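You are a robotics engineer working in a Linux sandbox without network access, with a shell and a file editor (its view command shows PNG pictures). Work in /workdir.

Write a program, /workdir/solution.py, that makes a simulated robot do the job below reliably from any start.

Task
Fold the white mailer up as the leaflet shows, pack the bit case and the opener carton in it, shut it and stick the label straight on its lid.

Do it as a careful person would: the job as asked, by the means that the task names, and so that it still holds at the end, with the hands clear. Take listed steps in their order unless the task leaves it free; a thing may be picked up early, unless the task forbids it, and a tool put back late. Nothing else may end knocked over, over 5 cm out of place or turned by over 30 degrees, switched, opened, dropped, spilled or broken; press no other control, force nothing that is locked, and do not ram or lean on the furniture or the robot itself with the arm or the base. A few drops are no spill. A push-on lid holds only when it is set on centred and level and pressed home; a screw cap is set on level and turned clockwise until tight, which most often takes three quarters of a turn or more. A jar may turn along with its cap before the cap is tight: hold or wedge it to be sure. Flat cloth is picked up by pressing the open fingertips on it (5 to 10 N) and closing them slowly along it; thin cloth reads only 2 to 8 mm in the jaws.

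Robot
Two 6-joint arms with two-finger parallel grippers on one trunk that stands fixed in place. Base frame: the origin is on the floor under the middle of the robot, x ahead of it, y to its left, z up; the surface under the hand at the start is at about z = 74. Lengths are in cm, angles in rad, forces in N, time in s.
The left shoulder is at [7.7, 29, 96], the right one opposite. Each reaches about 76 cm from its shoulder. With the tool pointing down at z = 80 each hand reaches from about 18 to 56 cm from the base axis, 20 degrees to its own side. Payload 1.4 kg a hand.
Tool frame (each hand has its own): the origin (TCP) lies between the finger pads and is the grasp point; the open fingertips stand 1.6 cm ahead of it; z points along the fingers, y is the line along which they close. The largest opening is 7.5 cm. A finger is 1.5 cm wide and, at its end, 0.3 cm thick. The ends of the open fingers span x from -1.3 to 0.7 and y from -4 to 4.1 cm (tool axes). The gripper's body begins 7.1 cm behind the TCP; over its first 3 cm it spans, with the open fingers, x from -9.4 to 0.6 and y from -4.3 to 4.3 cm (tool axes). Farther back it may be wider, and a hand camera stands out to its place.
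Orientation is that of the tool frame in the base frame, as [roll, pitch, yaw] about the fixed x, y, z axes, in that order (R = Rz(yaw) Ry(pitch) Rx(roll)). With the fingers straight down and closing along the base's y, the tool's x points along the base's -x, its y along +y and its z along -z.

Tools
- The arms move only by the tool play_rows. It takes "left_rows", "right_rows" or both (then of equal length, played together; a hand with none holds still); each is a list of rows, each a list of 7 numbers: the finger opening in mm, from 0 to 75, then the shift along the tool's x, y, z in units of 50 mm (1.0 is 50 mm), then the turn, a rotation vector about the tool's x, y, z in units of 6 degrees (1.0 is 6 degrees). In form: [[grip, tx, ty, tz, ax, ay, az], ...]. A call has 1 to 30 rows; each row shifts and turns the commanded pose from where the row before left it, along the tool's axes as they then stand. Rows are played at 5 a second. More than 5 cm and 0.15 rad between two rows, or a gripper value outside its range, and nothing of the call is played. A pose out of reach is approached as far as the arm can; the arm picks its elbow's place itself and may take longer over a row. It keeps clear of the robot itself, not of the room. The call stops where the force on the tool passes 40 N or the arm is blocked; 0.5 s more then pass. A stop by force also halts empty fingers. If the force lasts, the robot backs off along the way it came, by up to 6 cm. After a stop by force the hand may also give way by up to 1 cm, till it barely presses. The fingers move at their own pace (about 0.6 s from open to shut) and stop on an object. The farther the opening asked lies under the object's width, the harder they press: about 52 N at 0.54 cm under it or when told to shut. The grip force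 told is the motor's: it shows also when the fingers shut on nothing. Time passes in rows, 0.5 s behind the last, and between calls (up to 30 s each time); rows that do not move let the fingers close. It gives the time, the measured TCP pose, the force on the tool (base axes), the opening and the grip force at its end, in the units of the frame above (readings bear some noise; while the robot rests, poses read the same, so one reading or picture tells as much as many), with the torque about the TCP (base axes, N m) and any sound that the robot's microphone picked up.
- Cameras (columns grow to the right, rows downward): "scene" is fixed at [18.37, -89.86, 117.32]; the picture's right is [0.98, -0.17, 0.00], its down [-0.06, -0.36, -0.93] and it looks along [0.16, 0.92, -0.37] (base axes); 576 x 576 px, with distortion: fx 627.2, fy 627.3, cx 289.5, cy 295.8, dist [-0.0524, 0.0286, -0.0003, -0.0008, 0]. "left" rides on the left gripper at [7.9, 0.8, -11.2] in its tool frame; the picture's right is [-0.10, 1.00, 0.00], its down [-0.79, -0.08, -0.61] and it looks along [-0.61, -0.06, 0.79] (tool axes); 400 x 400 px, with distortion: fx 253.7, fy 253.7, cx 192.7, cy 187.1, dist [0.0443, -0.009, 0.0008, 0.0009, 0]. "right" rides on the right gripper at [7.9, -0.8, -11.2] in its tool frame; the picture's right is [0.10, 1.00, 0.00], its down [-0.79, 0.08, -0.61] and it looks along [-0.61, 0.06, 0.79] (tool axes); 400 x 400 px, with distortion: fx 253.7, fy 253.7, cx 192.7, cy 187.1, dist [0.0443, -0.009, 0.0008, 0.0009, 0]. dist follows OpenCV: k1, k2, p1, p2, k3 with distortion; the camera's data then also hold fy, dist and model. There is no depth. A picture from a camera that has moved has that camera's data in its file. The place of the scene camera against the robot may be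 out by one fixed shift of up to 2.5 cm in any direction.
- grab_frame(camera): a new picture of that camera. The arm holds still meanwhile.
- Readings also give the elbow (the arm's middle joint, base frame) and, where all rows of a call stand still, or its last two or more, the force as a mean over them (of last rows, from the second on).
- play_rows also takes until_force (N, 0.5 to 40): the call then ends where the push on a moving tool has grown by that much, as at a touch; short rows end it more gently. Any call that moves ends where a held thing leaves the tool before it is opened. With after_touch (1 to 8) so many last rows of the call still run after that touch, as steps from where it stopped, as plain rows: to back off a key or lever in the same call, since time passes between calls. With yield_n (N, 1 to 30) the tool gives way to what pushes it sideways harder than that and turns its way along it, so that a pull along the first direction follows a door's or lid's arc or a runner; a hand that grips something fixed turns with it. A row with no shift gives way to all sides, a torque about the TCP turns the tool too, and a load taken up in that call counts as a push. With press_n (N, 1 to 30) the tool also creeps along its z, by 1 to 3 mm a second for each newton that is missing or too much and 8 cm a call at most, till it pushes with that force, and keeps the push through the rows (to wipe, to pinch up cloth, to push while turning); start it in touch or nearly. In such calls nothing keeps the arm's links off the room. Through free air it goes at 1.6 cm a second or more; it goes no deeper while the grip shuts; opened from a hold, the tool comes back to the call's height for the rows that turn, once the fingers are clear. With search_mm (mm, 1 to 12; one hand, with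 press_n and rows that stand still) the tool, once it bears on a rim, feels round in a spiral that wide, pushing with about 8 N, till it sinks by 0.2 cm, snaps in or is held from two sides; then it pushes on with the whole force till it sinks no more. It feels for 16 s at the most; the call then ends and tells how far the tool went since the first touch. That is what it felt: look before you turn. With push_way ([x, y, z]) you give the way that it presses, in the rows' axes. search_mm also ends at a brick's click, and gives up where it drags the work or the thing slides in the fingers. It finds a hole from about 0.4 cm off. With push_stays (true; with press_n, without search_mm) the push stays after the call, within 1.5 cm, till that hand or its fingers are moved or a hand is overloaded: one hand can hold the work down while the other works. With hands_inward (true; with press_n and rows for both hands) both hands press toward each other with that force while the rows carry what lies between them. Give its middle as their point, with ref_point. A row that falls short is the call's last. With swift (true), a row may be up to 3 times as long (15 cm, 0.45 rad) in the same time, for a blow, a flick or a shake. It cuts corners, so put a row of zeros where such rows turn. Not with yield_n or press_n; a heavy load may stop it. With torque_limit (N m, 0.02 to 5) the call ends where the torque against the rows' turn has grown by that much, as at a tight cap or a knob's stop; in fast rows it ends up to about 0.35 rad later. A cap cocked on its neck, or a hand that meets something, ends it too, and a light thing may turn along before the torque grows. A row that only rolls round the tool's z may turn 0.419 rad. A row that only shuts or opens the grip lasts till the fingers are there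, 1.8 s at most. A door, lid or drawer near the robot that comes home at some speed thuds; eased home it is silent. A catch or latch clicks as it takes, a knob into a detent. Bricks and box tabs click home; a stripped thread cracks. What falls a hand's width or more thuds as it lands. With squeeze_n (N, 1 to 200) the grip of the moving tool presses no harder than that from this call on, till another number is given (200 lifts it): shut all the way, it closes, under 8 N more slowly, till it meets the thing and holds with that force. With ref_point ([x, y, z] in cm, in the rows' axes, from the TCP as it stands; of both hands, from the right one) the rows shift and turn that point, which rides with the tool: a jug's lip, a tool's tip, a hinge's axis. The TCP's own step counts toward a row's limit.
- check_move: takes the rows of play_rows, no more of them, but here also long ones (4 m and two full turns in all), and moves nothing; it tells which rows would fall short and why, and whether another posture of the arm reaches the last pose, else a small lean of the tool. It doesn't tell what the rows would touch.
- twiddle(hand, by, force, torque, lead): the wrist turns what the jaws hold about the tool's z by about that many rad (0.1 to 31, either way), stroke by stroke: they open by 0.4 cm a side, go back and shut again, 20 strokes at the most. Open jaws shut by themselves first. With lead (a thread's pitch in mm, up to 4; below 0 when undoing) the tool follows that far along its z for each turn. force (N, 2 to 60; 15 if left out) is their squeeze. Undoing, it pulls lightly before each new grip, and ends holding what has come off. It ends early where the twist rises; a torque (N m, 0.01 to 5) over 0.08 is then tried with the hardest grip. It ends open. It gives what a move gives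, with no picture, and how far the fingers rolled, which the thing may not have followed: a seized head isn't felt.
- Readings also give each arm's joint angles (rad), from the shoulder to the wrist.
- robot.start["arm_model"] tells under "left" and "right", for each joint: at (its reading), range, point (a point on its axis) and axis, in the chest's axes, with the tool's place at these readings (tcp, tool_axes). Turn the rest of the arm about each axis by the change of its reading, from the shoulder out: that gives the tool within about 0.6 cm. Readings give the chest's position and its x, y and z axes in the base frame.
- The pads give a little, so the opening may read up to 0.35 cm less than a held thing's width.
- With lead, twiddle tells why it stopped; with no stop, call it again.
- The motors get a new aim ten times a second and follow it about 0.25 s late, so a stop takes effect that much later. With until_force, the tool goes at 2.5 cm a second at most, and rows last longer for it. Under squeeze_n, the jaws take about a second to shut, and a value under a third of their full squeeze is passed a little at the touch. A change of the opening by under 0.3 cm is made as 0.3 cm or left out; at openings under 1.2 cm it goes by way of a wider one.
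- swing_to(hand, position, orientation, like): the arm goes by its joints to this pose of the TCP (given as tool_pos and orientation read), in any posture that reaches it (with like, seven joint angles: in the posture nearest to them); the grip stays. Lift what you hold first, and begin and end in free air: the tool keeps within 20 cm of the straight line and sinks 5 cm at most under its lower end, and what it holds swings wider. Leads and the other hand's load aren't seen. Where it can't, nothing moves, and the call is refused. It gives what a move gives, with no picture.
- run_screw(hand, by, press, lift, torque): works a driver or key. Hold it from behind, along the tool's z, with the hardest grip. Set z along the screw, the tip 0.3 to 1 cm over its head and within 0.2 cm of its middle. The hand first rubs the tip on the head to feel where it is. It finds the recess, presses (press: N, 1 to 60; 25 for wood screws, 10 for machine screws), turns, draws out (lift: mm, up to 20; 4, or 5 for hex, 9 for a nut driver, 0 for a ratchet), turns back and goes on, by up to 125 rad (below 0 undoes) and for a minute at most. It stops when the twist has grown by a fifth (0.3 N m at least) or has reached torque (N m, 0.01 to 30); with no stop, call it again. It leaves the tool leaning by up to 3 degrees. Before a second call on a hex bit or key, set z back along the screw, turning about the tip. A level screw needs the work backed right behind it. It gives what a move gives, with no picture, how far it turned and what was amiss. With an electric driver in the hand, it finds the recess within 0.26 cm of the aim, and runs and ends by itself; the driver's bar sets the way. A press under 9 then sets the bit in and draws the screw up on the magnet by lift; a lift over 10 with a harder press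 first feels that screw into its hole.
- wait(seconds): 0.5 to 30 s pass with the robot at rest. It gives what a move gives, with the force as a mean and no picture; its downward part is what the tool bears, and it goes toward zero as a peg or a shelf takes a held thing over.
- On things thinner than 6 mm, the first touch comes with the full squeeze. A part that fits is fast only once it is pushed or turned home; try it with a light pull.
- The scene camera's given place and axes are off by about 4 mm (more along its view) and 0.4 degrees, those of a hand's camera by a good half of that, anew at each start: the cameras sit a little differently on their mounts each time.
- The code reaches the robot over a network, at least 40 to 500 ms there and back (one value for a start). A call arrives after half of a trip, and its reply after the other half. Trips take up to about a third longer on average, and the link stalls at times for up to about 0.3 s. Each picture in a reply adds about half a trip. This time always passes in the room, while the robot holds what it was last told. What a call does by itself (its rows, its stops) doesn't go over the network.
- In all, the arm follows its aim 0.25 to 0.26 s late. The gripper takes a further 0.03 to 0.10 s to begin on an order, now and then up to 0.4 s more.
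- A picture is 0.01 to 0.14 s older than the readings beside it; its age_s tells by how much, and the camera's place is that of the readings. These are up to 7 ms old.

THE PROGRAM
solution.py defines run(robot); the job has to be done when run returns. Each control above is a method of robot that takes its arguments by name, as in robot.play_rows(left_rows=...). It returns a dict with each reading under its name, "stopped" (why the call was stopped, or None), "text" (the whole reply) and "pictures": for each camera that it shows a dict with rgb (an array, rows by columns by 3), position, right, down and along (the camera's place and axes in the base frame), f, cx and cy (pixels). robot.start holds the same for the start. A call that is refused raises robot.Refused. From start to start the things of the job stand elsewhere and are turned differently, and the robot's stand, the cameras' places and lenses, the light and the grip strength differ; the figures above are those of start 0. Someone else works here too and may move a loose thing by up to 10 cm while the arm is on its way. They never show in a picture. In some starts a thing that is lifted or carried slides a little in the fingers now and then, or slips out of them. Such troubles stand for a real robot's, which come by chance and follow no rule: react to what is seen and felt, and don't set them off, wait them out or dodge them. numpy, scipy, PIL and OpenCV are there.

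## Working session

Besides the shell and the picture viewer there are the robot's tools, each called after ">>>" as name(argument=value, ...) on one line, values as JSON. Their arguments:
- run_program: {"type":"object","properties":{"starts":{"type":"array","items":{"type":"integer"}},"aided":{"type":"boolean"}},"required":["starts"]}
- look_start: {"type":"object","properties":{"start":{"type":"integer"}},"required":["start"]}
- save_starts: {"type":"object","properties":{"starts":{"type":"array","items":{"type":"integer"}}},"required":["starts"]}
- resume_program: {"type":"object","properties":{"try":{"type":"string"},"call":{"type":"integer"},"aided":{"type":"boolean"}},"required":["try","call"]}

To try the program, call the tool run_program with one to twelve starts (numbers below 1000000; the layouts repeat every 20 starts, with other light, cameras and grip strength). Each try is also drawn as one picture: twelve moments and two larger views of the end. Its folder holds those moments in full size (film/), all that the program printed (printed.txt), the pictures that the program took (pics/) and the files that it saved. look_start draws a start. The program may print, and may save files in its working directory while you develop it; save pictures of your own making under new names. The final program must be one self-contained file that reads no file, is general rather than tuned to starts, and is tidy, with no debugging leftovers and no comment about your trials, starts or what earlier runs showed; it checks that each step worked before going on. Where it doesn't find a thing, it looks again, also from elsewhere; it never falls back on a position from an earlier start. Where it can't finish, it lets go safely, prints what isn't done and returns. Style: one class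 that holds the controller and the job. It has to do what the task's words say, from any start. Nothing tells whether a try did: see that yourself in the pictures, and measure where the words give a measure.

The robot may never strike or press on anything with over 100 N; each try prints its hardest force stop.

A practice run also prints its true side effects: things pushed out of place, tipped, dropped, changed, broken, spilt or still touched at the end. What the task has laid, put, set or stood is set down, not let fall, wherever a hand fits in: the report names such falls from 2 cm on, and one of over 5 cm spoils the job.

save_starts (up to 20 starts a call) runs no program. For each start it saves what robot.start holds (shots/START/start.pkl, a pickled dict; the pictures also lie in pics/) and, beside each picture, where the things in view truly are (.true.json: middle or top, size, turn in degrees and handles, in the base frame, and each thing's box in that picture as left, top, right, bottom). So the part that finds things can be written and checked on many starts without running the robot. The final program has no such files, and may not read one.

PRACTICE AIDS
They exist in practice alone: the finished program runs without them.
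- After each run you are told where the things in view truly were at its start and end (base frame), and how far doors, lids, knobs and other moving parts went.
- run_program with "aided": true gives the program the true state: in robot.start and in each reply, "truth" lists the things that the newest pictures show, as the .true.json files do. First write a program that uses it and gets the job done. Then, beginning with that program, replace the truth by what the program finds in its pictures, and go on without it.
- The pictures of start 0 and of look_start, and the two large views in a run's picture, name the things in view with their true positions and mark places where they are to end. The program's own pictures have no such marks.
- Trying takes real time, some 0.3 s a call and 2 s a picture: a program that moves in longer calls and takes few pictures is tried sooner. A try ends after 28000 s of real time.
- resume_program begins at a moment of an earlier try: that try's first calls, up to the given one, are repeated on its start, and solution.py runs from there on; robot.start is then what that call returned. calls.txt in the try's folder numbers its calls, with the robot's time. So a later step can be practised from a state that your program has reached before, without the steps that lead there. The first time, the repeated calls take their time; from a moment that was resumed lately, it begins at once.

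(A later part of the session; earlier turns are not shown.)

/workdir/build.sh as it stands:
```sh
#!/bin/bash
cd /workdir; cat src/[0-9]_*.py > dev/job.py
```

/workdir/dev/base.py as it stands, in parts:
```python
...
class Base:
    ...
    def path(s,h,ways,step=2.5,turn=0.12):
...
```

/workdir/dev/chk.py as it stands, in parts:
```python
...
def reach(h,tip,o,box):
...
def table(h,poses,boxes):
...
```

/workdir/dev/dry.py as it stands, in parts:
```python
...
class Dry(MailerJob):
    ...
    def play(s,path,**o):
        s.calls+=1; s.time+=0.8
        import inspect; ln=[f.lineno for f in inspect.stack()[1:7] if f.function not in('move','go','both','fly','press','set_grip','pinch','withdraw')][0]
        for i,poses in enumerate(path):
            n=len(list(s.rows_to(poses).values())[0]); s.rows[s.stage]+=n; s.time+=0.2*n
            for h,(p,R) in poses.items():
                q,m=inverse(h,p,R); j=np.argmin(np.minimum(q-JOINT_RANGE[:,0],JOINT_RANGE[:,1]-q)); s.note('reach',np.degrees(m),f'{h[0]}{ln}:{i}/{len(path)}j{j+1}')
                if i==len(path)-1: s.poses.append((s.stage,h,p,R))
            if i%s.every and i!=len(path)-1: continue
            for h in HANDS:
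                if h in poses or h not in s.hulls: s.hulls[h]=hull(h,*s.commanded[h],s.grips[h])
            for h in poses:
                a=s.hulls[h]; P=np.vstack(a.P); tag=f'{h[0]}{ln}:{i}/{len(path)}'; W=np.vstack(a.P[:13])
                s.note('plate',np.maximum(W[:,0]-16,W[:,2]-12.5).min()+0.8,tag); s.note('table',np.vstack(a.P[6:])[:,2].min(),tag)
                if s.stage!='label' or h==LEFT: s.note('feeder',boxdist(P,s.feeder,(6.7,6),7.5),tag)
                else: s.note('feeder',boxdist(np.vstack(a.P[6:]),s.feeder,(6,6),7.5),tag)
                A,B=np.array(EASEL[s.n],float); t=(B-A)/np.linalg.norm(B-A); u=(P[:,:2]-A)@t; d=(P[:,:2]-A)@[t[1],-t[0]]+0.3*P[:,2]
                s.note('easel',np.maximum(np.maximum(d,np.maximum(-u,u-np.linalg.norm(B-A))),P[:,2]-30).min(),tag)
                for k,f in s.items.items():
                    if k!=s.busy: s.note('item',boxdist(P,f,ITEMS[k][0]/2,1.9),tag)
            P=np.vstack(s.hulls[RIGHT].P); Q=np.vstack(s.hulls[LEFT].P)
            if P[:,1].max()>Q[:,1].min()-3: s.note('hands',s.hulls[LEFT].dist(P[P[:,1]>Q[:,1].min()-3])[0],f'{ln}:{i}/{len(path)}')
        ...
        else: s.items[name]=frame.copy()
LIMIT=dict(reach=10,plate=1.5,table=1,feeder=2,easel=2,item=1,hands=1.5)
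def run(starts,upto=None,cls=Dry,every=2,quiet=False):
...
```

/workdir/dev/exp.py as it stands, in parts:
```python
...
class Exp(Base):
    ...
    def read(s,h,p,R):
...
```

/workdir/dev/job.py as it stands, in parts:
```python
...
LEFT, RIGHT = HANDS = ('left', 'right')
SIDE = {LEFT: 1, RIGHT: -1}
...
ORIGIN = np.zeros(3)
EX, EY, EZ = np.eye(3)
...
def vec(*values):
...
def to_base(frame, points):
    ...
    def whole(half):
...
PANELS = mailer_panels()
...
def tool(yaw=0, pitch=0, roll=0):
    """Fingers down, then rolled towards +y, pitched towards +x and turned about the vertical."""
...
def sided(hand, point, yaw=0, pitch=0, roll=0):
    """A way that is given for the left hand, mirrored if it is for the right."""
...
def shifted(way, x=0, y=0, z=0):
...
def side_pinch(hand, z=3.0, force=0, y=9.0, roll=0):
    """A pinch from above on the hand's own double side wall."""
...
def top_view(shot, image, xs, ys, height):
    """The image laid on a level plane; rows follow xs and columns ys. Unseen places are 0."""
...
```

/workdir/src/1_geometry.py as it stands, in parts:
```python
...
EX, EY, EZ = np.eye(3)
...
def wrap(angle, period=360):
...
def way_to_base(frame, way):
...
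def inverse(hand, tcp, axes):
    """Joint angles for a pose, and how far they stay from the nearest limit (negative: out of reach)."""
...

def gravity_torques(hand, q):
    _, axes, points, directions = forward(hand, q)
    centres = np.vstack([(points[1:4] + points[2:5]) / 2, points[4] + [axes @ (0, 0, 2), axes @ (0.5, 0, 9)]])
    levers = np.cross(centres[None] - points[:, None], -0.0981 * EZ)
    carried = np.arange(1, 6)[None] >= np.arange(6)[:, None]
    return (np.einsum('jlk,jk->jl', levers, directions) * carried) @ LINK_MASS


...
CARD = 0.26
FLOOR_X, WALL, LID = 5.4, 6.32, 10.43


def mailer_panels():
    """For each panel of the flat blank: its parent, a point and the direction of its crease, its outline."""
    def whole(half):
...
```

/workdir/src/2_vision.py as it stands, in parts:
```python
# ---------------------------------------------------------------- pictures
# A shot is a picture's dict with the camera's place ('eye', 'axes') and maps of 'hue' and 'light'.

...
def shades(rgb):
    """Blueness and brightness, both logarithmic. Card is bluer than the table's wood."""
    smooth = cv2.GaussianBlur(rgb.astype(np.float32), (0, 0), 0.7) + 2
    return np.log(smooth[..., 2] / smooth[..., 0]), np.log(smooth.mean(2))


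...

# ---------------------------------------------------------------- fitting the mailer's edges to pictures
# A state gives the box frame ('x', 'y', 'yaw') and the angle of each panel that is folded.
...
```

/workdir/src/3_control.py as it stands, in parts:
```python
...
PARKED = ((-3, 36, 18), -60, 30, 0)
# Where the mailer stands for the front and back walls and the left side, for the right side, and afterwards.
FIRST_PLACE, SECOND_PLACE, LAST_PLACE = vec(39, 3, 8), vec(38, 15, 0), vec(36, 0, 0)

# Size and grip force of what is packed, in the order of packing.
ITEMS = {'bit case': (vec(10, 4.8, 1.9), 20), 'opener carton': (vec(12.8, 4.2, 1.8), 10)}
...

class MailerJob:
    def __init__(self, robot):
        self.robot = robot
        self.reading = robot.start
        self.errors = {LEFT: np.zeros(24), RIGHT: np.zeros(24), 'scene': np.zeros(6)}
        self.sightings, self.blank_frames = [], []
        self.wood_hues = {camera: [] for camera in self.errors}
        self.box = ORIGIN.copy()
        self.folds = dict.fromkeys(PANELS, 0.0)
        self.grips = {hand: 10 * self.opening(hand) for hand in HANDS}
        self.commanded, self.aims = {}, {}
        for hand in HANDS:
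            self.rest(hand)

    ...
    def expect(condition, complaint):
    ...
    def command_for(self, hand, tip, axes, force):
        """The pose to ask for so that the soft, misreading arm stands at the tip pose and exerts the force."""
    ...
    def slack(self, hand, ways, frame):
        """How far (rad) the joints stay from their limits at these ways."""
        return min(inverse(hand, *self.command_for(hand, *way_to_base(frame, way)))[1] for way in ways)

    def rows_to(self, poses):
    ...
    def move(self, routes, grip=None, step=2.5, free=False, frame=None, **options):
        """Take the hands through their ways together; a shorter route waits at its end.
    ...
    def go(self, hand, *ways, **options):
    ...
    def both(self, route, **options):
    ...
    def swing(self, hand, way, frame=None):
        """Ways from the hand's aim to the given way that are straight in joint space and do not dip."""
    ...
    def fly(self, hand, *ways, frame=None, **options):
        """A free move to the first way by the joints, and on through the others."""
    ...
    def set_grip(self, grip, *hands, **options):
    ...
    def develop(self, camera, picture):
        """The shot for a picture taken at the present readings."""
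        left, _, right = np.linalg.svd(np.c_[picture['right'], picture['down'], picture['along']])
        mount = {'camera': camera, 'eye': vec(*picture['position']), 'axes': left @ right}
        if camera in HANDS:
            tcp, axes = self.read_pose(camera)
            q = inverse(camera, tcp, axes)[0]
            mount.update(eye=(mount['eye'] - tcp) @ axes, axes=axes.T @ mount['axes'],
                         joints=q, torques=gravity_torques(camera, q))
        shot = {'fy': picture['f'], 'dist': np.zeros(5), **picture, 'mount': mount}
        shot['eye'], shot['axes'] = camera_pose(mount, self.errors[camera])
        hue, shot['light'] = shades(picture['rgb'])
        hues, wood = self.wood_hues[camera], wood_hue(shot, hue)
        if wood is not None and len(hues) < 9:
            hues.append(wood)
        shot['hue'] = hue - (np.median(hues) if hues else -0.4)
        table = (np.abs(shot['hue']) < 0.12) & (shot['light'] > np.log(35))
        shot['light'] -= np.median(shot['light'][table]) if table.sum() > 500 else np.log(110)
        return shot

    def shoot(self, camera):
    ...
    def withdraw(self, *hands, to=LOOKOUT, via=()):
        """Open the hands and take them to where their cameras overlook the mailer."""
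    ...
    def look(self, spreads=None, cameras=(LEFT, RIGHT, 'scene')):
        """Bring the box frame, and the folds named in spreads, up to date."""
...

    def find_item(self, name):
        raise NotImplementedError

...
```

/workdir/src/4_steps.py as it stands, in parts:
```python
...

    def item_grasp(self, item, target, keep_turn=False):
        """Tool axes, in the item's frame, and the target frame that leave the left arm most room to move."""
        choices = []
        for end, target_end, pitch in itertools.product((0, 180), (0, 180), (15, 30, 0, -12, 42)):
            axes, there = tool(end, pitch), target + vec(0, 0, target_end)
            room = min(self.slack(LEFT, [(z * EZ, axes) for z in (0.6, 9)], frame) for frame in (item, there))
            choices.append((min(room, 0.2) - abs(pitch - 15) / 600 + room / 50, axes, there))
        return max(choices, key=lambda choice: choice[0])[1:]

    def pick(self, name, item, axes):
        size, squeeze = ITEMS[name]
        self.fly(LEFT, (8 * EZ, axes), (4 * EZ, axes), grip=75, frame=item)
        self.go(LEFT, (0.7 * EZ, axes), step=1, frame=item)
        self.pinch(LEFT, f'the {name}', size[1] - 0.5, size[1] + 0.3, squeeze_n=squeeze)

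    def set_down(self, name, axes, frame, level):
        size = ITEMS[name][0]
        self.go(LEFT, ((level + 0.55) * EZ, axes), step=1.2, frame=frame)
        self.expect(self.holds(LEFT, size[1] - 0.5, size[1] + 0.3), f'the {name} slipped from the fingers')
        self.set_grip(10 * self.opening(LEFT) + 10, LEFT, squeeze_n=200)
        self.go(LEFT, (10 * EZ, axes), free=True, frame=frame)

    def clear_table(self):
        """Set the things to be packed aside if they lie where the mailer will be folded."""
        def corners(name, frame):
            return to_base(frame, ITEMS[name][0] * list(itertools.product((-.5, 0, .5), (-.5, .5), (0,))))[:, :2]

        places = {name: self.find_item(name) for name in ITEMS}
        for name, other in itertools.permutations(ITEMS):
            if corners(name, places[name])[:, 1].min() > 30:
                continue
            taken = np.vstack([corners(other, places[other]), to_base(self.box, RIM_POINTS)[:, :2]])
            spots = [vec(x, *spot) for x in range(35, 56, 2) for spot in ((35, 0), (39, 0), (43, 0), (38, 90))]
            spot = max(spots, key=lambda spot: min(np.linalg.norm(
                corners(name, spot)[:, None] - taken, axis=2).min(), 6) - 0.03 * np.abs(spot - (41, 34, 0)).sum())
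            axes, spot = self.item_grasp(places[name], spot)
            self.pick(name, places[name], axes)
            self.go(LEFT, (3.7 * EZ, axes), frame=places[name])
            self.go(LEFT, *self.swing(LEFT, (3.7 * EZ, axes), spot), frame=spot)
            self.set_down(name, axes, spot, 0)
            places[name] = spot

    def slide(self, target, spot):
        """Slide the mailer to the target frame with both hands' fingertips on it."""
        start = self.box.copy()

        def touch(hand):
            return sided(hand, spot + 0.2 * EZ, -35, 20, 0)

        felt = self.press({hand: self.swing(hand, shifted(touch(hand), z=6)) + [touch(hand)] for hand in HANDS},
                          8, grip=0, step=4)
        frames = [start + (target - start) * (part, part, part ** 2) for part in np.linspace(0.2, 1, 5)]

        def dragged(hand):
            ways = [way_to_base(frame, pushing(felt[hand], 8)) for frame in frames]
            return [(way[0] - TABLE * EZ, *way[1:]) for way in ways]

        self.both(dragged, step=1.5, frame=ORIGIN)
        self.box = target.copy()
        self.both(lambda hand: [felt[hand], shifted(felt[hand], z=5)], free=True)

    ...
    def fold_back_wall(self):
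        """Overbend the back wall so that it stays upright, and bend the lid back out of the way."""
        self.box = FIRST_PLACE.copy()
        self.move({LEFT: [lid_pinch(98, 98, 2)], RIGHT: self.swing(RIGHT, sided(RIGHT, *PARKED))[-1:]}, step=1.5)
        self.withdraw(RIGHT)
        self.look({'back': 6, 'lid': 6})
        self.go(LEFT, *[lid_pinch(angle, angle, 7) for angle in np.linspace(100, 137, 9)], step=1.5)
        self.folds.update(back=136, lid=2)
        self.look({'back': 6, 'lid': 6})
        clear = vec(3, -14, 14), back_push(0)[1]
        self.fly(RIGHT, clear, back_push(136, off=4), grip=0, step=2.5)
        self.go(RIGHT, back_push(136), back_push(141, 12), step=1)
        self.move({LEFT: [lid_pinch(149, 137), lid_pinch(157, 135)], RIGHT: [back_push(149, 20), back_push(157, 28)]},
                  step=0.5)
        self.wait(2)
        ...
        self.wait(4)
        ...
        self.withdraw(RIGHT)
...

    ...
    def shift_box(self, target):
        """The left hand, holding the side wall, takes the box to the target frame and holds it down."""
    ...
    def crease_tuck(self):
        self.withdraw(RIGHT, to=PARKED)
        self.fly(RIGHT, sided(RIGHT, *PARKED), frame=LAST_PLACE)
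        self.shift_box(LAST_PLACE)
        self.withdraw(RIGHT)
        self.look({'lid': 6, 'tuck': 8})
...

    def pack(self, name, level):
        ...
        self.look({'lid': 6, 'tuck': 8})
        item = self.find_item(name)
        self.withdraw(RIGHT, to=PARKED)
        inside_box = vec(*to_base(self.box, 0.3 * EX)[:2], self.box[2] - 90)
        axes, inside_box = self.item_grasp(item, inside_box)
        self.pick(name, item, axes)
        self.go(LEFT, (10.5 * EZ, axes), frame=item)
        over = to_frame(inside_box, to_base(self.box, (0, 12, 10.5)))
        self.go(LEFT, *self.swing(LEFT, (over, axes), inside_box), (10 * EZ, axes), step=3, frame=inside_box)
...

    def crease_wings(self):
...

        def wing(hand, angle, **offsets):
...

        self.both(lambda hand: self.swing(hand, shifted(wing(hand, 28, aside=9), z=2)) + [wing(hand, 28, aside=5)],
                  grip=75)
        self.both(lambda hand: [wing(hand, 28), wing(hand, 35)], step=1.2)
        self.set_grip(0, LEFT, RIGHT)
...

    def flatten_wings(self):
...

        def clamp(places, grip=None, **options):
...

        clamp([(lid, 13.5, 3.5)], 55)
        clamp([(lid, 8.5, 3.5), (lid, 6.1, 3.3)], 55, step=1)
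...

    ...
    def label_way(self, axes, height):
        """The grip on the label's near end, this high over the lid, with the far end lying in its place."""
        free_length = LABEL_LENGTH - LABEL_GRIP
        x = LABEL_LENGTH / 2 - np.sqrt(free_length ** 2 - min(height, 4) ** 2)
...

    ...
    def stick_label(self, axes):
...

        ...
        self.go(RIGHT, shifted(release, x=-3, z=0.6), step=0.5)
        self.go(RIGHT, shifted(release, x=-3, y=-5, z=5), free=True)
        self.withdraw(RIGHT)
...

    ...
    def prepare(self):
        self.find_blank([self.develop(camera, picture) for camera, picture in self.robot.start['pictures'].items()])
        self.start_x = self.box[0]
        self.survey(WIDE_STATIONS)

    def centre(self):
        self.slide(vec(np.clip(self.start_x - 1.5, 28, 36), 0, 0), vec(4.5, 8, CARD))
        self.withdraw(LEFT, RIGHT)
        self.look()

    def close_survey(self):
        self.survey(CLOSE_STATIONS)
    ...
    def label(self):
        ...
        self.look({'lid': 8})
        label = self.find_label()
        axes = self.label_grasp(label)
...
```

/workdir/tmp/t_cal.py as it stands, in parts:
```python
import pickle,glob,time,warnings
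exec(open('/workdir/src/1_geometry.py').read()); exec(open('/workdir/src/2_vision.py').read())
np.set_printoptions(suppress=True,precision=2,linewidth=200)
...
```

```bash
cd /workdir && python3 - <<'E'
p='src/4_steps.py'; s=open(p).read()
s=s.replace("""        self.both(lambda hand: self.swing(hand, shifted(wing(hand, 28, aside=9), z=2)) + [wing(hand, 28, aside=5)],
                  grip=75)
""","""        self.both(lambda hand: self.swing(hand, wing(hand, 28, aside=3.5, along=11)) + [wing(hand, 28, aside=2)],
                  grip=75)
""")
s=s.replace("clamp([(lid, 13.5, 3.5)], 55)","clamp([(lid, 11.5, 3.5)], 55)")
s=s.replace("""        self.fly(RIGHT, sided(RIGHT, *PARKED), frame=LAST_PLACE)
        self.shift_box(LAST_PLACE)""","""        self.fly(RIGHT, sided(RIGHT, *PARKED), frame=TUCK_PLACE)
        self.shift_box(TUCK_PLACE)""")
s=s.replace("""        self.withdraw(RIGHT)
        self.go(LEFT, side_pinch(LEFT))
        self.set_grip(35, LEFT)""","""        self.withdraw(RIGHT)
        self.shift_box(LAST_PLACE)
        self.go(LEFT, side_pinch(LEFT))
        self.set_grip(35, LEFT)""")
open(p,'w').write(s)
p='src/3_control.py'; s=open(p).read()
s=s.replace("FIRST_PLACE, SECOND_PLACE, LAST_PLACE = vec(39, 3, 8), vec(38, 15, 0), vec(36, 0, 0)","FIRST_PLACE, SECOND_PLACE, TUCK_PLACE, LAST_PLACE = vec(39, 3, 8), vec(38, 16.5, 0), vec(37, 3, 0), vec(39, 9, 7)")
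open(p,'w').write(s)
E
./build.sh; cd tmp;  (python3 ../dev/dry.py "range(0,20,2)" > s1.txt & python3 ../dev/dry.py "range(1,20,2)" > s2.txt; wait; cat s1.txt s2.txt | cut -c1-150)
```

```text
time 597 calls 249 {'prepare': 54, 'clear': 84, 'centre': 41, 'survey': 76, 'wing': 57, 'lid': 84, 'back': 92, 'front': 144, 'left': 211, 'swap': 41, 
('prepare', 'reach') 3 7.7@8[r53:0/8j4] 8.2@4[l53:0/8j4] 8.9@14[r53:0/8j4]
('centre', 'plate') 1 -1.2@14[r943:1/2]
('back', 'reach') 10 6.1@0[l1007:2/5j3] 6.1@2[l1007:2/5j3] 6.1@4[l1007:2/5j3] 6.1@6[l1007:2/5j3] 6.1@8[l1007:2/5j3]
('front', 'plate') 10 1.4@0[r1043:0/1] 1.4@2[r1043:0/1] 1.4@4[r1043:0/1] 1.4@6[r1043:0/1] 1.4@8[r1043:0/1]
('left', 'reach') 10 5.6@0[l1092:16/20j3] 5.6@2[l1092:16/20j3] 5.6@4[l1092:16/20j3] 5.6@6[l1092:16/20j3] 5.6@8[l1092:16/20j3]
('right', 'feeder') 1 1.3@14[r1108:15/16]
('wings', 'reach') 10 9.3@0[l1225:3/6j3] 9.3@2[l1225:3/6j3] 9.3@4[l1225:3/6j3] 9.3@6[l1225:3/6j3] 9.3@8[l1225:3/6j3]
('wings', 'feeder') 1 1.2@12[r1244:0/3]
('shut', 'hands') 10 0.6@0[1257:7/8] 0.6@2[1257:7/8] 0.6@4[1257:7/8] 0.6@6[1257:7/8] 0.6@8[1257:7/8]
('label', 'reach') 4 8.7@2[r1290:19/21j4] 8.8@12[r1307:6/7j6] 9.7@0[r1307:6/7j4] 9.7@14[r1307:6/7j4]
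('label', 'plate') 4 -0.8@0[r1290:24/25] -0.1@8[r1291:0/6] 1.1@10[r1290:21/22] 1.3@18[r1290:21/22]
time 594 calls 249 {'prepare': 52, 'clear': 74, 'centre': 44, 'survey': 74, 'wing': 57, 'lid': 84, 'back': 90, 'front': 144, 'left': 211, 'swap': 41, 
('prepare', 'reach') 3 7.6@5[l53:0/8j4] 7.8@15[l53:0/8j4] 9.8@13[r53:0/6j4]
('clear', 'plate') 2 0.2@17[l931:0/2] 0.8@13[l907:0/1]
('centre', 'plate') 1 -2.0@1[r943:0/2]
('back', 'reach') 10 6.1@1[l1007:2/5j3] 6.1@3[l1007:2/5j3] 6.1@5[l1007:2/5j3] 6.1@7[l1007:2/5j3] 6.1@9[l1007:2/5j3]
('front', 'plate') 10 1.4@1[r1043:0/1] 1.4@3[r1043:0/1] 1.4@5[r1043:0/1] 1.4@7[r1043:0/1] 1.4@9[r1043:0/1]
('left', 'reach') 10 5.6@1[l1092:16/20j3] 5.6@3[l1092:16/20j3] 5.6@5[l1092:16/20j3] 5.6@7[l1092:16/20j3] 5.6@9[l1092:16/20j3]
('left', 'item') 1 0.7@11[l1108:15/16]
('wings', 'reach') 10 9.3@1[l1225:3/6j3] 9.3@3[l1225:3/6j3] 9.3@5[l1225:3/6j3] 9.3@7[l1225:3/6j3] 9.3@9[l1225:3/6j3]
('shut', 'hands') 10 0.6@1[1257:7/8] 0.6@3[1257:7/8] 0.6@5[1257:7/8] 0.6@7[1257:7/8] 0.6@9[1257:7/8]
('label', 'reach') 6 0.1@9[r1307:6/7j6] 6.2@13[r1307:6/7j6] 8.4@15[r1307:6/7j6] 8.4@19[r1307:6/7j6] 8.8@17[r1307:6/7j6]
('label', 'plate') 2 1.3@5[r1290:23/24] 1.4@9[r1307:6/7]
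```

```bash
cd /workdir && python3 - <<'E'
p='src/4_steps.py'; s=open(p).read()
s=s.replace("sided(hand, spot + 0.2 * EZ, -35, 20, 0)","sided(hand, spot + 0.2 * EZ, -58, 20, 0)")
s=s.replace("shifted(release, x=-3, y=-5, z=5)","shifted(release, x=-3, z=4)")
open(p,'w').write(s)
p='src/3_control.py'; s=open(p).read()
s=s.replace('''        """How far (rad) the joints stay from their limits at these ways."""
        return min(inverse(hand, *self.command_for(hand, *way_to_base(frame, way)))[1] for way in ways)
''','''        """How far (rad) the joints stay from their limits at these ways; less if the hand nears the trunk."""
        poses = [self.command_for(hand, *way_to_base(frame, way)) for way in ways]
        return min(min(inverse(hand, *pose)[1], trunk_gap(*pose) / 12) for pose in poses)
''')
open(p,'w').write(s)
p='src/1_geometry.py'; s=open(p).read()
s=s.replace('''def gravity_torques(''','''def trunk_gap(tcp, axes):
    """How far the hand's camera and wrist stay from the robot's own foot."""
    points = tcp + np.array([(7.9, 0, -11.2), (-4.4, 0, -16.6), (-4.4, 0, -21)]) @ axes.T
    return np.maximum(points[:, 0] - 16, points[:, 2] - 86.5).min() - 3


def gravity_torques(''')
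open(p,'w').write(s)
E
./build.sh; cd tmp; cat > col.py <<'E'
import sys; sys.path.insert(0,'/workdir/dev')
from dry import *
rows=[]
for n in range(20):
    d=Dry(n); S={c:MailerJob.develop(d,c,p) for c,p in d.robot.start['pictures'].items()}; ims=[]
    for k,f,h in [(k,f,1.9) for k,f in d.items.items()]+[('label',d.lab,7.5)]:
        for c in (RIGHT if k=='label' else LEFT,'scene'):
            o=np.arange(10,-10,-0.2); ims.append(np.clip(top_view(S[c],S[c]['rgb'],f[0]+o,f[1]+o,h),0,255))
    rows.append(np.hstack(ims))
cv2.imwrite('a.png',np.hstack([np.vstack(rows[:10]),np.vstack(rows[10:])])[...,::-1].astype(np.uint8))
E
python3 col.py
```

```text
(no output)
```

View /workdir/tmp/a.png

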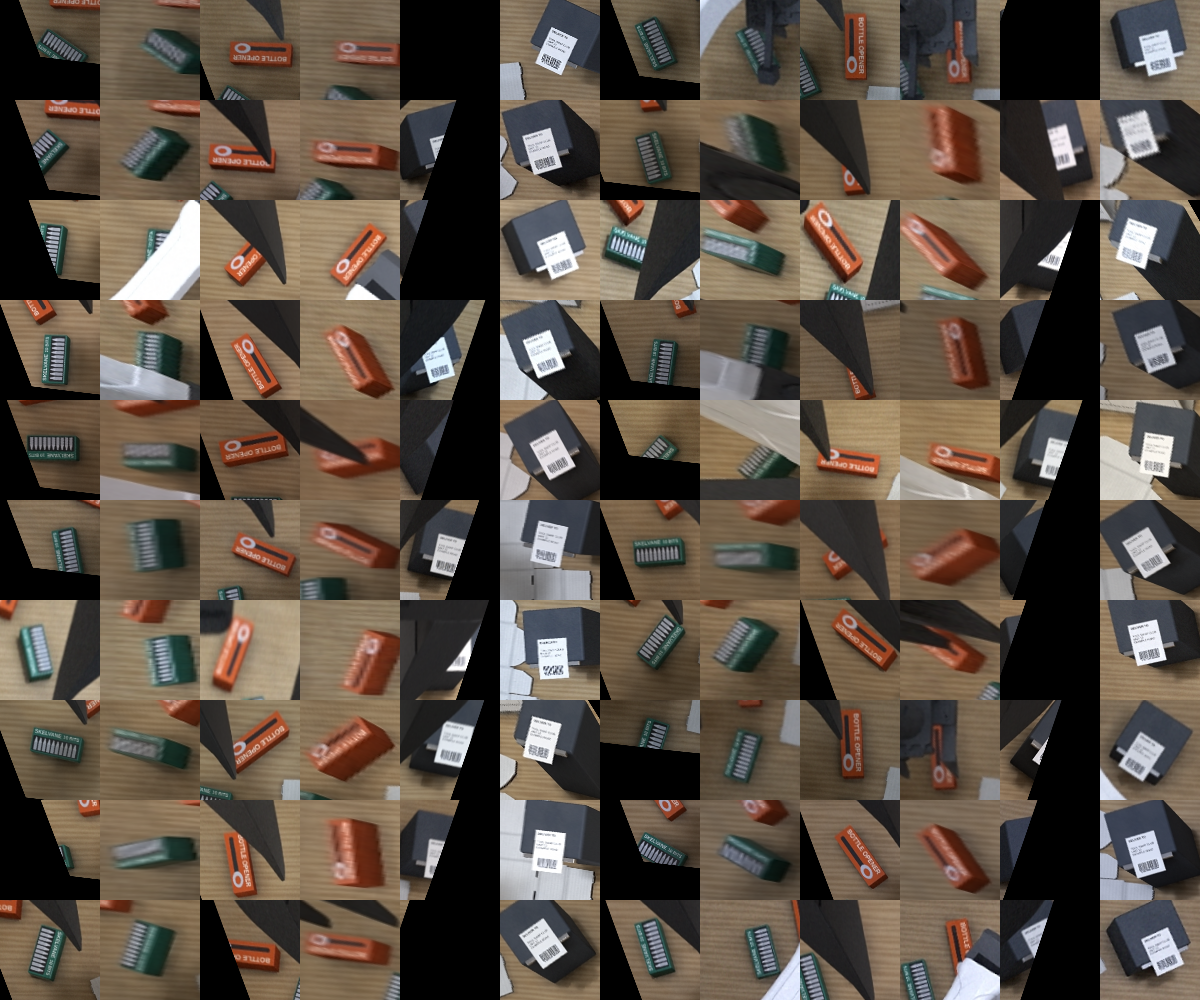

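```bash
cd /workdir && python3 - <<'E'
p='src/2_vision.py'; s=open(p).read()
s=s.replace('''    """Blueness and brightness, both logarithmic. Card is bluer than the table's wood."""
    smooth = cv2.GaussianBlur(rgb.astype(np.float32), (0, 0), 0.7) + 2
    return np.log(smooth[..., 2] / smooth[..., 0]), np.log(smooth.mean(2))
''','''    """Blueness, greenness and brightness, all logarithmic. Card is bluer than the table's wood."""
    smooth = cv2.GaussianBlur(rgb.astype(np.float32), (0, 0), 0.7) + 2
    return np.log(smooth[..., 2] / smooth[..., 0]), np.log(smooth[..., 1] / smooth[..., 0]), np.log(smooth.mean(2))
''')
s=s.replace("maps of 'hue' and 'light'.","maps of 'hue', 'green' and 'light',\n# all three measured from the table's wood.")
s=s.replace('''# ---------------------------------------------------------------- fitting the mailer's edges''','''def patches(shot, mask, height, trim=1):
    """Frame, length and width of each patch that the mask makes on a level plane, without spurs under trim mm."""
    xs, ys = np.arange(16, 72, 0.1), np.arange(-62, 62, 0.1)
    image = (top_view(shot, mask, xs, ys, height) > 0.5).astype(np.uint8)
    image = cv2.morphologyEx(image, cv2.MORPH_CLOSE, cv2.getStructuringElement(cv2.MORPH_ELLIPSE, (9, 9)))
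    cv2.fillPoly(image, cv2.findContours(image, cv2.RETR_EXTERNAL, cv2.CHAIN_APPROX_SIMPLE)[0], 1)
    image = cv2.morphologyEx(image, cv2.MORPH_OPEN, cv2.getStructuringElement(cv2.MORPH_ELLIPSE, (trim, trim)))
    found = []
    for contour in cv2.findContours(image, cv2.RETR_EXTERNAL, cv2.CHAIN_APPROX_SIMPLE)[0]:
        if cv2.contourArea(contour) > 500:
            (column, row), (wide, high), angle = cv2.minAreaRect(contour)
            frame = vec(xs[0] + row / 10, ys[0] + column / 10, wrap(90 * (wide > high) - angle, 180))
            found.append((frame, vec(max(wide, high), min(wide, high)) / 10 + 0.1))
    return found


def spot(shot, name):
    """The frame in which the shot shows the thing, and by how much its size there is off; None if unseen."""
    size = SIZES[name]
    if name == 'label':
        found = [patch for patch in patches(shot, (shot['hue'] > 0.2) & (shot['light'] > 0), LABEL_HEIGHT, 13)
                 if (top_view(shot, np.abs(shot['light'] + 2) < 1.5, *(patch[0][:2, None] + np.arange(-7, 8)),
                              LABEL_HEIGHT) > 0.5).mean() > 0.2]
    else:
        mask = shot['green'] > 0.4 if name == 'bit case' else (shot['green'] < -0.4) & (shot['hue'] < -0.4)
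        found = patches(shot, mask & (shot['light'] > -1.8), size[2] / 2)
    return min(((frame, np.abs(seen - size[:2]).max()) for frame, seen in found), key=lambda x: x[1], default=None)


# ---------------------------------------------------------------- fitting the mailer's edges''')
open(p,'w').write(s)
p='src/1_geometry.py'; s=open(p).read()
s=s.replace('''FLOOR_X, WALL, LID = 5.4, 6.32, 10.43
''','''FLOOR_X, WALL, LID = 5.4, 6.32, 10.43
LID_TOP = WALL + CARD / 2
SIZES = {'bit case': vec(10, 4.8, 1.9), 'opener carton': vec(12.8, 4.2, 1.8), 'label': vec(8, 5.8, 0)}
LABEL_HEIGHT = 7.5
''')
open(p,'w').write(s)
p='src/3_control.py'; s=open(p).read()
a=s.index("# Size and grip force"); b=s.index("\n\nclass MailerJob")
s=s[:a]+'''# Grip force for what is packed, in the order of packing, and how far onto the label the fingers reach.
ITEMS = {'bit case': 20, 'opener carton': 10}
LABEL_GRIP = 1.5
'''+s[b:]
s=s.replace('''        hue, shot['light'] = shades(picture['rgb'])
''','''        hue, shot['green'], shot['light'] = shades(picture['rgb'])
''')
s=s.replace('''        shot['light'] -= np.median(shot['light'][table]) if table.sum() > 500 else np.log(110)
''','''        for shade, usual in (('green', -0.2), ('light', np.log(110))):
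            shot[shade] -= np.median(shot[shade][table]) if table.sum() > 500 else usual
''')
open(p,'w').write(s)
p='src/4_steps.py'; s=open(p).read()
s=s.replace("size, squeeze = ITEMS[name]","size, squeeze = SIZES[name], ITEMS[name]").replace("ITEMS[name][0]","SIZES[name]").replace("LABEL_LENGTH","SIZES['label'][0]")
open(p,'w').write(s)
E
sed -i 's/ITEMS\[k\]\[0\]/SIZES[k]/' dev/dry.py; ./build.sh; cd tmp; cat > col2.py <<'E'
import sys; sys.path.insert(0,'/workdir/dev')
from dry import *
import time
for n in range(20):
    d=Dry(n); S={c:MailerJob.develop(d,c,p) for c,p in d.robot.start['pictures'].items()}; out=[]; t=time.time()
    for k,f in [*d.items.items(),('label',d.lab)]:
        for c in (RIGHT if k=='label' else LEFT,'scene'):
            r=spot(S[c],k); out.append('-' if r is None else '%.1f %.0f (%.1f)'%(np.linalg.norm((r[0]-f)[:2]),wrap(r[0][2]-f[2],180),r[1]))
    print(n,' | '.join(out),round(time.time()-t,1))
E
python3 col2.py
```

```text
0 0.7 -11 (3.4) | 2.9 -0 (2.5) | 1.8 1 (0.8) | 3.6 0 (2.4) | 44.5 -65 (16.4) | - 0.2
1 1.4 -2 (2.1) | 0.9 14 (2.7) | 2.3 0 (1.1) | 0.8 0 (2.9) | 2.9 -1 (4.8) | 1.6 -0 (0.7) 0.2
2 0.8 -2 (1.0) | 1.9 -2 (5.0) | 2.5 -4 (5.0) | 1.5 0 (0.6) | 37.0 64 (16.3) | - 0.2
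3 1.7 1 (0.6) | 1.4 1 (1.3) | 2.4 1 (0.8) | 1.3 -2 (3.2) | 3.4 -3 (0.2) | 1.5 0 (0.5) 0.2
4 0.7 -1 (0.8) | 0.7 -2 (3.4) | 1.0 -1 (1.5) | 0.8 0 (3.9) | 68.2 -29 (1.6) | 0.9 -0 (0.9) 0.2
5 3.0 2 (0.4) | 1.4 0 (0.7) | 2.4 2 (0.6) | 1.9 -1 (4.8) | 1.2 -5 (0.3) | 80.5 -73 (19.5) 0.2
6 3.8 17 (1.1) | 3.5 -12 (2.3) | 4.1 2 (1.5) | 3.5 4 (3.6) | 3.2 -40 (2.9) | - 0.2
7 1.8 -1 (0.9) | 1.5 -7 (3.1) | 2.8 2 (1.5) | 1.5 15 (4.9) | 1.5 -3 (1.2) | 2.9 0 (1.5) 0.2
8 2.9 -86 (4.9) | 1.7 -3 (4.3) | 3.2 4 (0.8) | 0.6 -11 (4.0) | - | - 0.2
9 1.0 2 (0.8) | 1.5 -0 (1.2) | 0.2 1 (1.6) | 2.3 0 (2.8) | - | 2.0 -1 (0.9) 0.2
10 1.7 -3 (0.4) | 0.9 -2 (3.0) | 1.5 -2 (0.9) | 2.3 -1 (4.8) | - | - 0.2
11 1.2 1 (0.2) | 2.5 1 (2.4) | 6.9 -88 (8.6) | 2.4 -10 (4.3) | 2.6 -2 (1.2) | 4.0 2 (1.1) 0.2
12 4.8 -5 (1.8) | 4.5 -8 (5.8) | 4.5 -6 (3.4) | 5.2 0 (6.4) | 2.0 -25 (2.2) | - 0.2
13 3.0 2 (0.8) | 3.1 0 (2.1) | 7.0 34 (4.6) | 1.9 -11 (2.8) | 60.1 25 (4.0) | 1.0 -1 (0.8) 0.2
14 3.3 42 (4.9) | 4.3 -4 (3.0) | 1.9 4 (0.7) | 2.6 0 (3.2) | 1.6 -9 (1.7) | 88.0 71 (4.0) 0.2
15 1.2 2 (0.7) | 1.5 -11 (1.3) | 4.0 -79 (6.7) | 2.4 1 (4.5) | 36.7 52 (20.4) | 0.9 -0 (0.9) 0.2
16 2.8 -2 (0.6) | 1.7 17 (2.4) | 3.7 -3 (2.1) | 1.8 -1 (1.5) | - | 1.6 1 (1.1) 0.2
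17 3.2 -0 (3.6) | 2.0 0 (0.3) | 1.8 -0 (1.6) | 6.8 -83 (8.0) | 33.2 -76 (22.2) | 32.8 -21 (38.6) 0.2
18 2.0 3 (1.3) | 2.1 2 (2.0) | 1.8 0 (0.8) | 1.7 1 (3.3) | 18.5 -52 (3.9) | 1.2 0 (1.3) 0.2
19 1.3 3 (1.7) | 2.2 0 (0.3) | - | 2.6 -0 (3.4) | 3.8 -87 (2.5) | - 0.2
```

```bash
cd /workdir && cat dev/base.py | head -60; grep -n "def snap" -A8 dev/*.py | head -40; grep -n "def todo" -A8 dev/*.py | head -20; cat solution.py | head -30; ls runs/$(ls runs | tail -1); head -5 runs/$(ls runs | tail -1)/calls.txt
```

```text
import numpy as np, time, pickle, json, cv2
from kin import *
np.set_printoptions(suppress=True,precision=2,linewidth=200)
H=('left','right')
def pose(r,h):
    return np.array(r[h+'_tool_pos'],float), Rot.from_euler('xyz',r[h+'_orientation']).as_matrix()
def ori(yaw=0,pitch=0,roll=0):
    """fingers down; yaw about vertical, pitch>0 fingers point towards local +x, roll>0 towards local +y"""
    return Rz(yaw)@Ry(-pitch)@Rx(roll)@DOWN
class Base:
    def __init__(s,robot):
        s.robot=robot; s.r=robot.start
        s.cmd={h:pose(s.r,h) for h in H}
        s.grip={h:75. for h in H}
        st=pickle.load(open('/workdir/shots/0/start.pkl','rb'))
        s.arm={h:Arm(st['arm_model'][h]) for h in H}
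        s.truth={}; s.upd(s.r); s.n=0; s.log=[]
    def upd(s,r):
        for t in r.get('truth') or []: s.truth[t['name'].replace('white mailer ','')]=t
    def q(s,h): return np.array(s.r[h+'_joint angles'])[IDX]
    def seg(s,a,b,n):
        w=logR(a[1].T@b[1])
        return [(a[0]+(b[0]-a[0])*i/n,a[1]@rv(w*i/n)) for i in range(1,n+1)]
    def path(s,h,ways,step=2.5,turn=0.12):
        out=[];a=s.cmd[h]
        for b in ways:
            b=(np.array(b[0],float),a[1] if b[1] is None else b[1])
            n=int(max(1,np.ceil(np.linalg.norm(b[0]-a[0])/step-1e-6),np.ceil(np.linalg.norm(logR(a[1].T@b[1]))/turn-1e-6)))
            out+=s.seg(a,b,n); a=b
        return out
    def play(s,paths,grips={},quiet=False,**kw):
        n=max(len(p) for p in paths.values())
        paths={h:list(p)+[p[-1]]*(n-len(p)) for h,p in paths.items()}
        for h,g in grips.items():
            if g is not None: s.grip[h]=g
        for k in range(0,n,30):
            args={}
            for h,p in paths.items():
                a=s.cmd[h];rows=[]
                for b in p[k:k+30]:
                    rows.append([float(s.grip[h]),*map(float,a[1].T@(b[0]-a[0])/5),*map(float,np.degrees(logR(a[1].T@b[1]))/6)]); a=b
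                args[h+'_rows']=rows; s.cmd[h]=a
            s.r=s.robot.play_rows(**args,**kw); s.upd(s.r)
            odd=[l for l in s.r['text'].split('\n') if not l.startswith(('left_','right_','chest','clock')) and 'joints allow' not in l]
            odd=[l[:150].replace('out of reach, approached as far as the arm can','out of reach') for l in odd if not l.startswith('stops so far') and 'changed by as much' not in l]
            s.log.append((dict(s.cmd),{k:v for k,v in s.r.items() if k not in('pictures','text')})); pickle.dump(s.log,open('calls.pkl','wb'))
            for h in paths:
                p,R=pose(s.r,h)
                if not quiet or odd: print(f"[{s.r['clock']:.1f}] {h} cmd",s.cmd[h][0],'err',p-s.cmd[h][0],'rot',np.degrees(logR(R@s.cmd[h][1].T)).round(1),'F',s.r[h+'_contact_force'],'open',s.r[h+'_opening'],odd or '')
            if s.r['stopped'] or any('out of reach' in l for l in odd):
                for h in paths: s.cmd[h]=pose(s.r,h)
                return False
        return True
    def go(s,h,p,R=None,g=None,step=2.5,**kw):
        return s.play({h:s.path(h,[(p,R)],step)},{h:g},**kw)
    def rel(s,h,d,**kw): return s.go(h,s.cmd[h][0]+np.array(d,float),**kw)
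    def pic(s,c,name=None):
        g=s.robot.grab_frame(camera=c); s.upd(g); P=g['pictures'][c]
        s.n+=1
        pickle.dump(dict(pic=P,cam=c,r={k:v for k,v in s.r.items() if k!='pictures'},truth=s.truth,cmd=s.cmd),open(f'p{s.n:02d}_{name or c}.pkl','wb'))
dev/ex2.py:28:    def snap(s,tag):
dev/ex2.py-29-        s.angles(tag); s.shots.append((tag,s.ang(),{h:s.parts(h) for h in H})); pickle.dump(s.shots,open('snaps.pkl','wb'))
dev/ex2.py-30-    def two(s,W,G={},step=2.5,**kw):
dev/ex2.py-31-        ok=s.play({h:s.mk(h,w,step) for h,w in W.items()},G,quiet=True,**kw)
dev/ex2.py-32-        for h in W:
dev/ex2.py-33-            if not ok: s.tip[h]=s.where(h)
dev/ex2.py-34-            p,R=s.where(h); log(f"[{s.r['clock']:.1f}]",h,'tip',p,'err',p-s.tip[h][0],'F',Rz(-s.a)@s.r[h+'_contact_force'],s.r[h+'_opening'])
dev/ex2.py-35-    def low(s,o,g=0): return abs(o[2,0])*0.6+abs(o[2,1])*(0.3+g/20)
dev/ex2.py-36-    def hold(s,h,x,y,o,d=1.0,g=0,via=()):
dev/ex2.py:15:    def todo(s,name):
dev/ex2.py-16-        if s.frm==name: s.frm=None; return True
dev/ex2.py-17-        if s.frm: return False
dev/ex2.py-18-        pickle.dump(dict(cmd=s.cmd,grip=s.grip,truth=s.truth,tip=s.tip,c=s.c,a=s.a,calls=s.robot.n),open(f'/workdir/tmp/st_{name}.pkl','wb'))
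dev/ex2.py-19-        log('==',name,os.path.basename(os.getcwd()),'call',s.robot.n); return True
dev/ex2.py-20-    def ang(s):
dev/ex2.py-21-        return {k:s.truth[v]['now'] for k,v in NAME.items() if v in s.truth}
dev/ex2.py-22-    def angles(s,tag=''):
dev/ex2.py-23-        m=s.truth['white mailer']
import sys; sys.path.insert(0,'/workdir/dev')
from pipe import *
def run(robot):
    b=Ex(robot,11,'peeled'); b.quiet=[k+n for k in 'LR' for n in ('fear','bear','outer','inner','top')]
    b.todo('peeled'); stepStick(b)
calls.pkl
calls.txt
film
film.png
log.txt
p01_left.pkl
p02_left.pkl
p03_right.pkl
p04_left.pkl
p05_left.pkl
pics
printed.txt
snaps.pkl
solution.py
1 2.3 s play_rows
2 7.9 s play_rows
3 9.6 s play_rows
4 11.5 s play_rows
5 13.1 s play_rows
```

```bash
cd /workdir && sed -n 1,14p dev/ex2.py; python3 - <<'E'
p='src/3_control.py'; s=open(p).read()
a=s.index("    def find_item(self, name):")
s=s[:a]+'''    def overlook(self, hand, point, distance):
        """The way, in the base frame, from which the hand's camera best looks down on the point."""
        def way(yaw, pitch):
            axes = tool(yaw, pitch)
            return point - axes @ (3.5 - 0.3 * distance, 0, distance), axes

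        def merit(choice):
            return min(self.slack(hand, [way(*choice)], ORIGIN), 0.25) - abs(choice[1] + 15) / 400 - abs(choice[0]) / 3000

        return way(*max(itertools.product(range(-60, 61, 20), range(-15, 46, 10)), key=merit))

    def find(self, hand, name, near=None):
        """Look for a thing on the hand's side of the table, and again from close above till it is seen whole."""
        height = LABEL_HEIGHT if name == 'label' else 0
        places = [vec(x, SIDE[hand] * y, height) for x, y in ((42, 34), (34, 24), (52, 26), (48, 44), (32, 42))]
        for place in ([] if near is None else [vec(*near[:2], height)]) + places:
            distance = 12 if near is not None and (place[:2] == near[:2]).all() else 22 - height
            for _ in range(4):
                self.fly(hand, self.overlook(hand, place, distance), grip=75, frame=ORIGIN)
                seen = spot(self.shoot(hand), name)
                if not seen or seen[1] > 9 or SIDE[hand] * seen[0][1] < 0:
                    break
                if seen[1] < 1 and np.linalg.norm(seen[0][:2] - place[:2]) < 4 and distance == 12:
                    return seen[0]
                place, distance = vec(*seen[0][:2], height), 12
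        self.expect(False, f'the {name} was not found')
'''
open(p,'w').write(s)
p='src/4_steps.py'; s=open(p).read()
a=s.index("    def item_grasp("); b=s.index("    def set_down(")
s=s[:a]+'''    def item_grasp(self, item, target):
        """Tool axes, in the item's frame, and the target frame that leave the left arm most room to move."""
        choices = []
        for end, target_end, pitch in itertools.product((0, 180), (0, 180), (15, 30, 0, -12, 42)):
            axes, there = tool(end, pitch), target + vec(0, 0, target_end)
            room = min(self.slack(LEFT, [(z * EZ, axes) for z in (0.6, 9)], frame) for frame in (item, there))
            choices.append((min(room, 0.2) - abs(pitch - 15) / 600 + room / 50, axes, there))
        return max(choices, key=lambda choice: choice[0])[1:]

    def pick(self, name, target):
        """Grip the item so that it can be set down in the target frame. Returns the tool axes and that frame."""
        for _ in range(4):
            item = self.items[name] = self.find(LEFT, name, self.items.get(name))
            axes, there = self.item_grasp(item, target)
            self.fly(LEFT, (6 * EZ, axes), grip=75, frame=item)
            seen = spot(self.shoot(LEFT), name)
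            if seen and np.linalg.norm(seen[0][:2] - item[:2]) < 1.5 and abs(wrap(seen[0][2] - item[2], 180)) < 12:
                self.go(LEFT, (3.5 * EZ, axes), (0.7 * EZ, axes), step=1, frame=item)
                self.pinch(LEFT, f'the {name}', *SIZES[name][1] + vec(-0.5, 0.3), squeeze_n=ITEMS[name])
                return axes, there
        self.expect(False, f'the {name} does not stay where it is seen')

'''+s[b:]
s=s.replace("""        places = {name: self.find_item(name) for name in ITEMS}
""","""        places = self.items
        places.update({name: self.find(LEFT, name) for name in ITEMS})
""")
s=s.replace("""            axes, spot = self.item_grasp(places[name], spot)
            self.pick(name, places[name], axes)
""","""            axes, spot = self.pick(name, spot)
""")
a=s.index("    def clear_table("); b=s.index("    def slide(")
s=s[:a]+s[a:b].replace("spots","sites").replace("spot","site")+s[b:]
s=s.replace("def slide(self, target, spot):","def slide(self, target, point):").replace("sided(hand, spot + 0.2","sided(hand, point + 0.2")
s=s.replace("""        item = self.find_item(name)
        self.withdraw(RIGHT, to=PARKED)
        inside_box = vec(*to_base(self.box, 0.3 * EX)[:2], self.box[2] - 90)
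        axes, inside_box = self.item_grasp(item, inside_box)
        self.pick(name, item, axes)
        self.go(LEFT, (10.5 * EZ, axes), frame=item)
""","""        self.withdraw(RIGHT, to=PARKED)
        axes, inside_box = self.pick(name, vec(*to_base(self.box, 0.3 * EX)[:2], self.box[2] - 90))
        self.go(LEFT, (10.5 * EZ, axes), frame=self.items[name])
""")
s=s.replace("label = self.find_label()","label = self.find(RIGHT, 'label')")
s=s.replace("""        self.slide(vec(np.clip(self.start_x - 1.5, 28, 36), 0, 0), vec(4.5, 8, CARD))
        self.withdraw(LEFT, RIGHT)
        self.look()
""","""        self.withdraw(LEFT, RIGHT)
        self.look()
        self.slide(vec(np.clip(self.box[0] - 1.5, 28, 36), 0, 0), vec(4.5, 8, CARD))
""").replace("        self.start_x = self.box[0]\n","")
open(p,'w').write(s)
p='src/3_control.py'; s=open(p).read()
s=s.replace("        self.folds = dict.fromkeys(PANELS, 0.0)\n","        self.folds = dict.fromkeys(PANELS, 0.0)\n        self.items = {}\n")
open(p,'w').write(s)
p='dev/dry.py'; s=open(p).read()
s=s.replace("s.items","s.real")
s=s.replace("""    def find_item(s,n): return s.real[n].copy()
    def find_label(s): return s.lab.copy()
    def pick(s,name,*a): s.busy=name; super().pick(name,*a)
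""","""    def shoot(s,c): return s
    def pick(s,name,*a):
        s.busy=None; return super().pick(name,*a)
    def pinch(s,h,what,*a,**k):
        if what[4:] in ITEMS: s.busy=what[4:]
        super().pinch(h,what,*a,**k)
""")
s=s.replace("if k!=s.busy: s.note","if k!=s.busy and not(fn=='pick' and k==s.last): s.note")
s=s.replace("import inspect; ln=[f.lineno for f in inspect.stack()[1:7] if f.function not in('move','go','both','fly','press','set_grip','pinch','withdraw')][0]","import inspect; ln,fn=[(f.lineno,f.function) for f in inspect.stack(0)[1:9] if f.function not in('move','go','both','fly','press','set_grip','pinch','withdraw')][0]")
s=s.replace("LIMIT=dict","""def _spot(s,name): s.last=name; return (s.lab if name=='label' else s.real[name]).copy(),0
job.spot=_spot
LIMIT=dict""")
open(p,'w').write(s)
E
./build.sh; cd tmp;  (python3 ../dev/dry.py "range(0,20,2)" > s1.txt & python3 ../dev/dry.py "range(1,20,2)" > s2.txt; wait; cat s1.txt s2.txt | cut -c1-130 | grep -v "'back'\|'front'\|'shut', 'hands\|'left', 'reach\|'prepare', 'reach")
```

```text
from exp import *
from bm import *
import os
class Count:
    def __init__(s,r): s._r=r; s.n=0; s.start=r.start; s.Refused=r.Refused
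    def __getattr__(s,k):
        f=getattr(s._r,k)
        def g(**kw): s.n+=1; return f(**kw)
        return g
class Ex(Exp):
    def __init__(s,robot,start,frm=None):
        super().__init__(Count(robot),start); s.A={}; s.frm=frm; s.shots=[]
        if frm:
            d=pickle.load(open(f'/workdir/tmp/st_{frm}.pkl','rb')); s.robot.n=d.pop('calls'); s.__dict__.update(d)Traceback (most recent call last):
  File "/workdir/tmp/../dev/dry.py", line 82, in <module>
    run(eval(sys.argv[1]),sys.argv[2] if len(sys.argv)>2 else None)
    ~~~^^^^^^^^^^^^^^^^^^^^^^^^^^^^^^^^^^^^^^^^^^^^^^^^^^^^^^^^^^^^
  File "/workdir/tmp/../dev/dry.py", line 72, in run
    d.stage=name; f()
                  ~^^
  File "/workdir/dev/job.py", line 1384, in prepare
    self.survey(WIDE_STATIONS)
    ~~~~~~~~~~~^^^^^^^^^^^^^^^
  File "/workdir/tmp/../dev/dry.py", line 53, in survey
    for st in stations: s.both(lambda hand: s.swing(hand, sided(hand, *st), frame),grip=75, step=4, free=True, frame=frame)
                        ~~~~~~^^^^^^^^^^^^^^^^^^^^^^^^^^^^^^^^^^^^^^^^^^^^^^^^^^^^^^^^^^^^^^^^^^^^^^^^^^^^^^^^^^^^^^^^^^^^^
  File "/workdir/dev/job.py", line 814, in both
    self.move({hand: route(hand) for hand in HANDS}, **options)
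    ~~~~~~~~~^^^^^^^^^^^^^^^^^^^^^^^^^^^^^^^^^^^^^^^^^^^^^^^^^^
  File "/workdir/dev/job.py", line 802, in move
    stop = self.play(path, **options)
  File "/workdir/tmp/../dev/dry.py", line 28, in play
    for h,(p,R) in poses.real():
                   ^^^^^^^^^^
AttributeError: 'dict' object has no attribute 'real'
Traceback (most recent call last):
  File "/workdir/tmp/../dev/dry.py", line 82, in <module>
    run(eval(sys.argv[1]),sys.argv[2] if len(sys.argv)>2 else None)
    ~~~^^^^^^^^^^^^^^^^^^^^^^^^^^^^^^^^^^^^^^^^^^^^^^^^^^^^^^^^^^^^
  File "/workdir/tmp/../dev/dry.py", line 72, in run
    d.stage=name; f()
                  ~^^
  File "/workdir/dev/job.py", line 1384, in prepare
    self.survey(WIDE_STATIONS)
    ~~~~~~~~~~~^^^^^^^^^^^^^^^
  File "/workdir/tmp/../dev/dry.py", line 53, in survey
    for st in stations: s.both(lambda hand: s.swing(hand, sided(hand, *st), frame),grip=75, step=4, free=True, frame=frame)
                        ~~~~~~^^^^^^^^^^^^^^^^^^^^^^^^^^^^^^^^^^^^^^^^^^^^^^^^^^^^^^^^^^^^^^^^^^^^^^^^^^^^^^^^^^^^^^^^^^^^^
  File "/workdir/dev/job.py", line 814, in both
    self.move({hand: route(hand) for hand in HANDS}, **options)
    ~~~~~~~~~^^^^^^^^^^^^^^^^^^^^^^^^^^^^^^^^^^^^^^^^^^^^^^^^^^
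  File "/workdir/dev/job.py", line 802, in move
    stop = self.play(path, **options)
  File "/workdir/tmp/../dev/dry.py", line 28, in play
    for h,(p,R) in poses.real():
                   ^^^^^^^^^^
AttributeError: 'dict' object has no attribute 'real'
```

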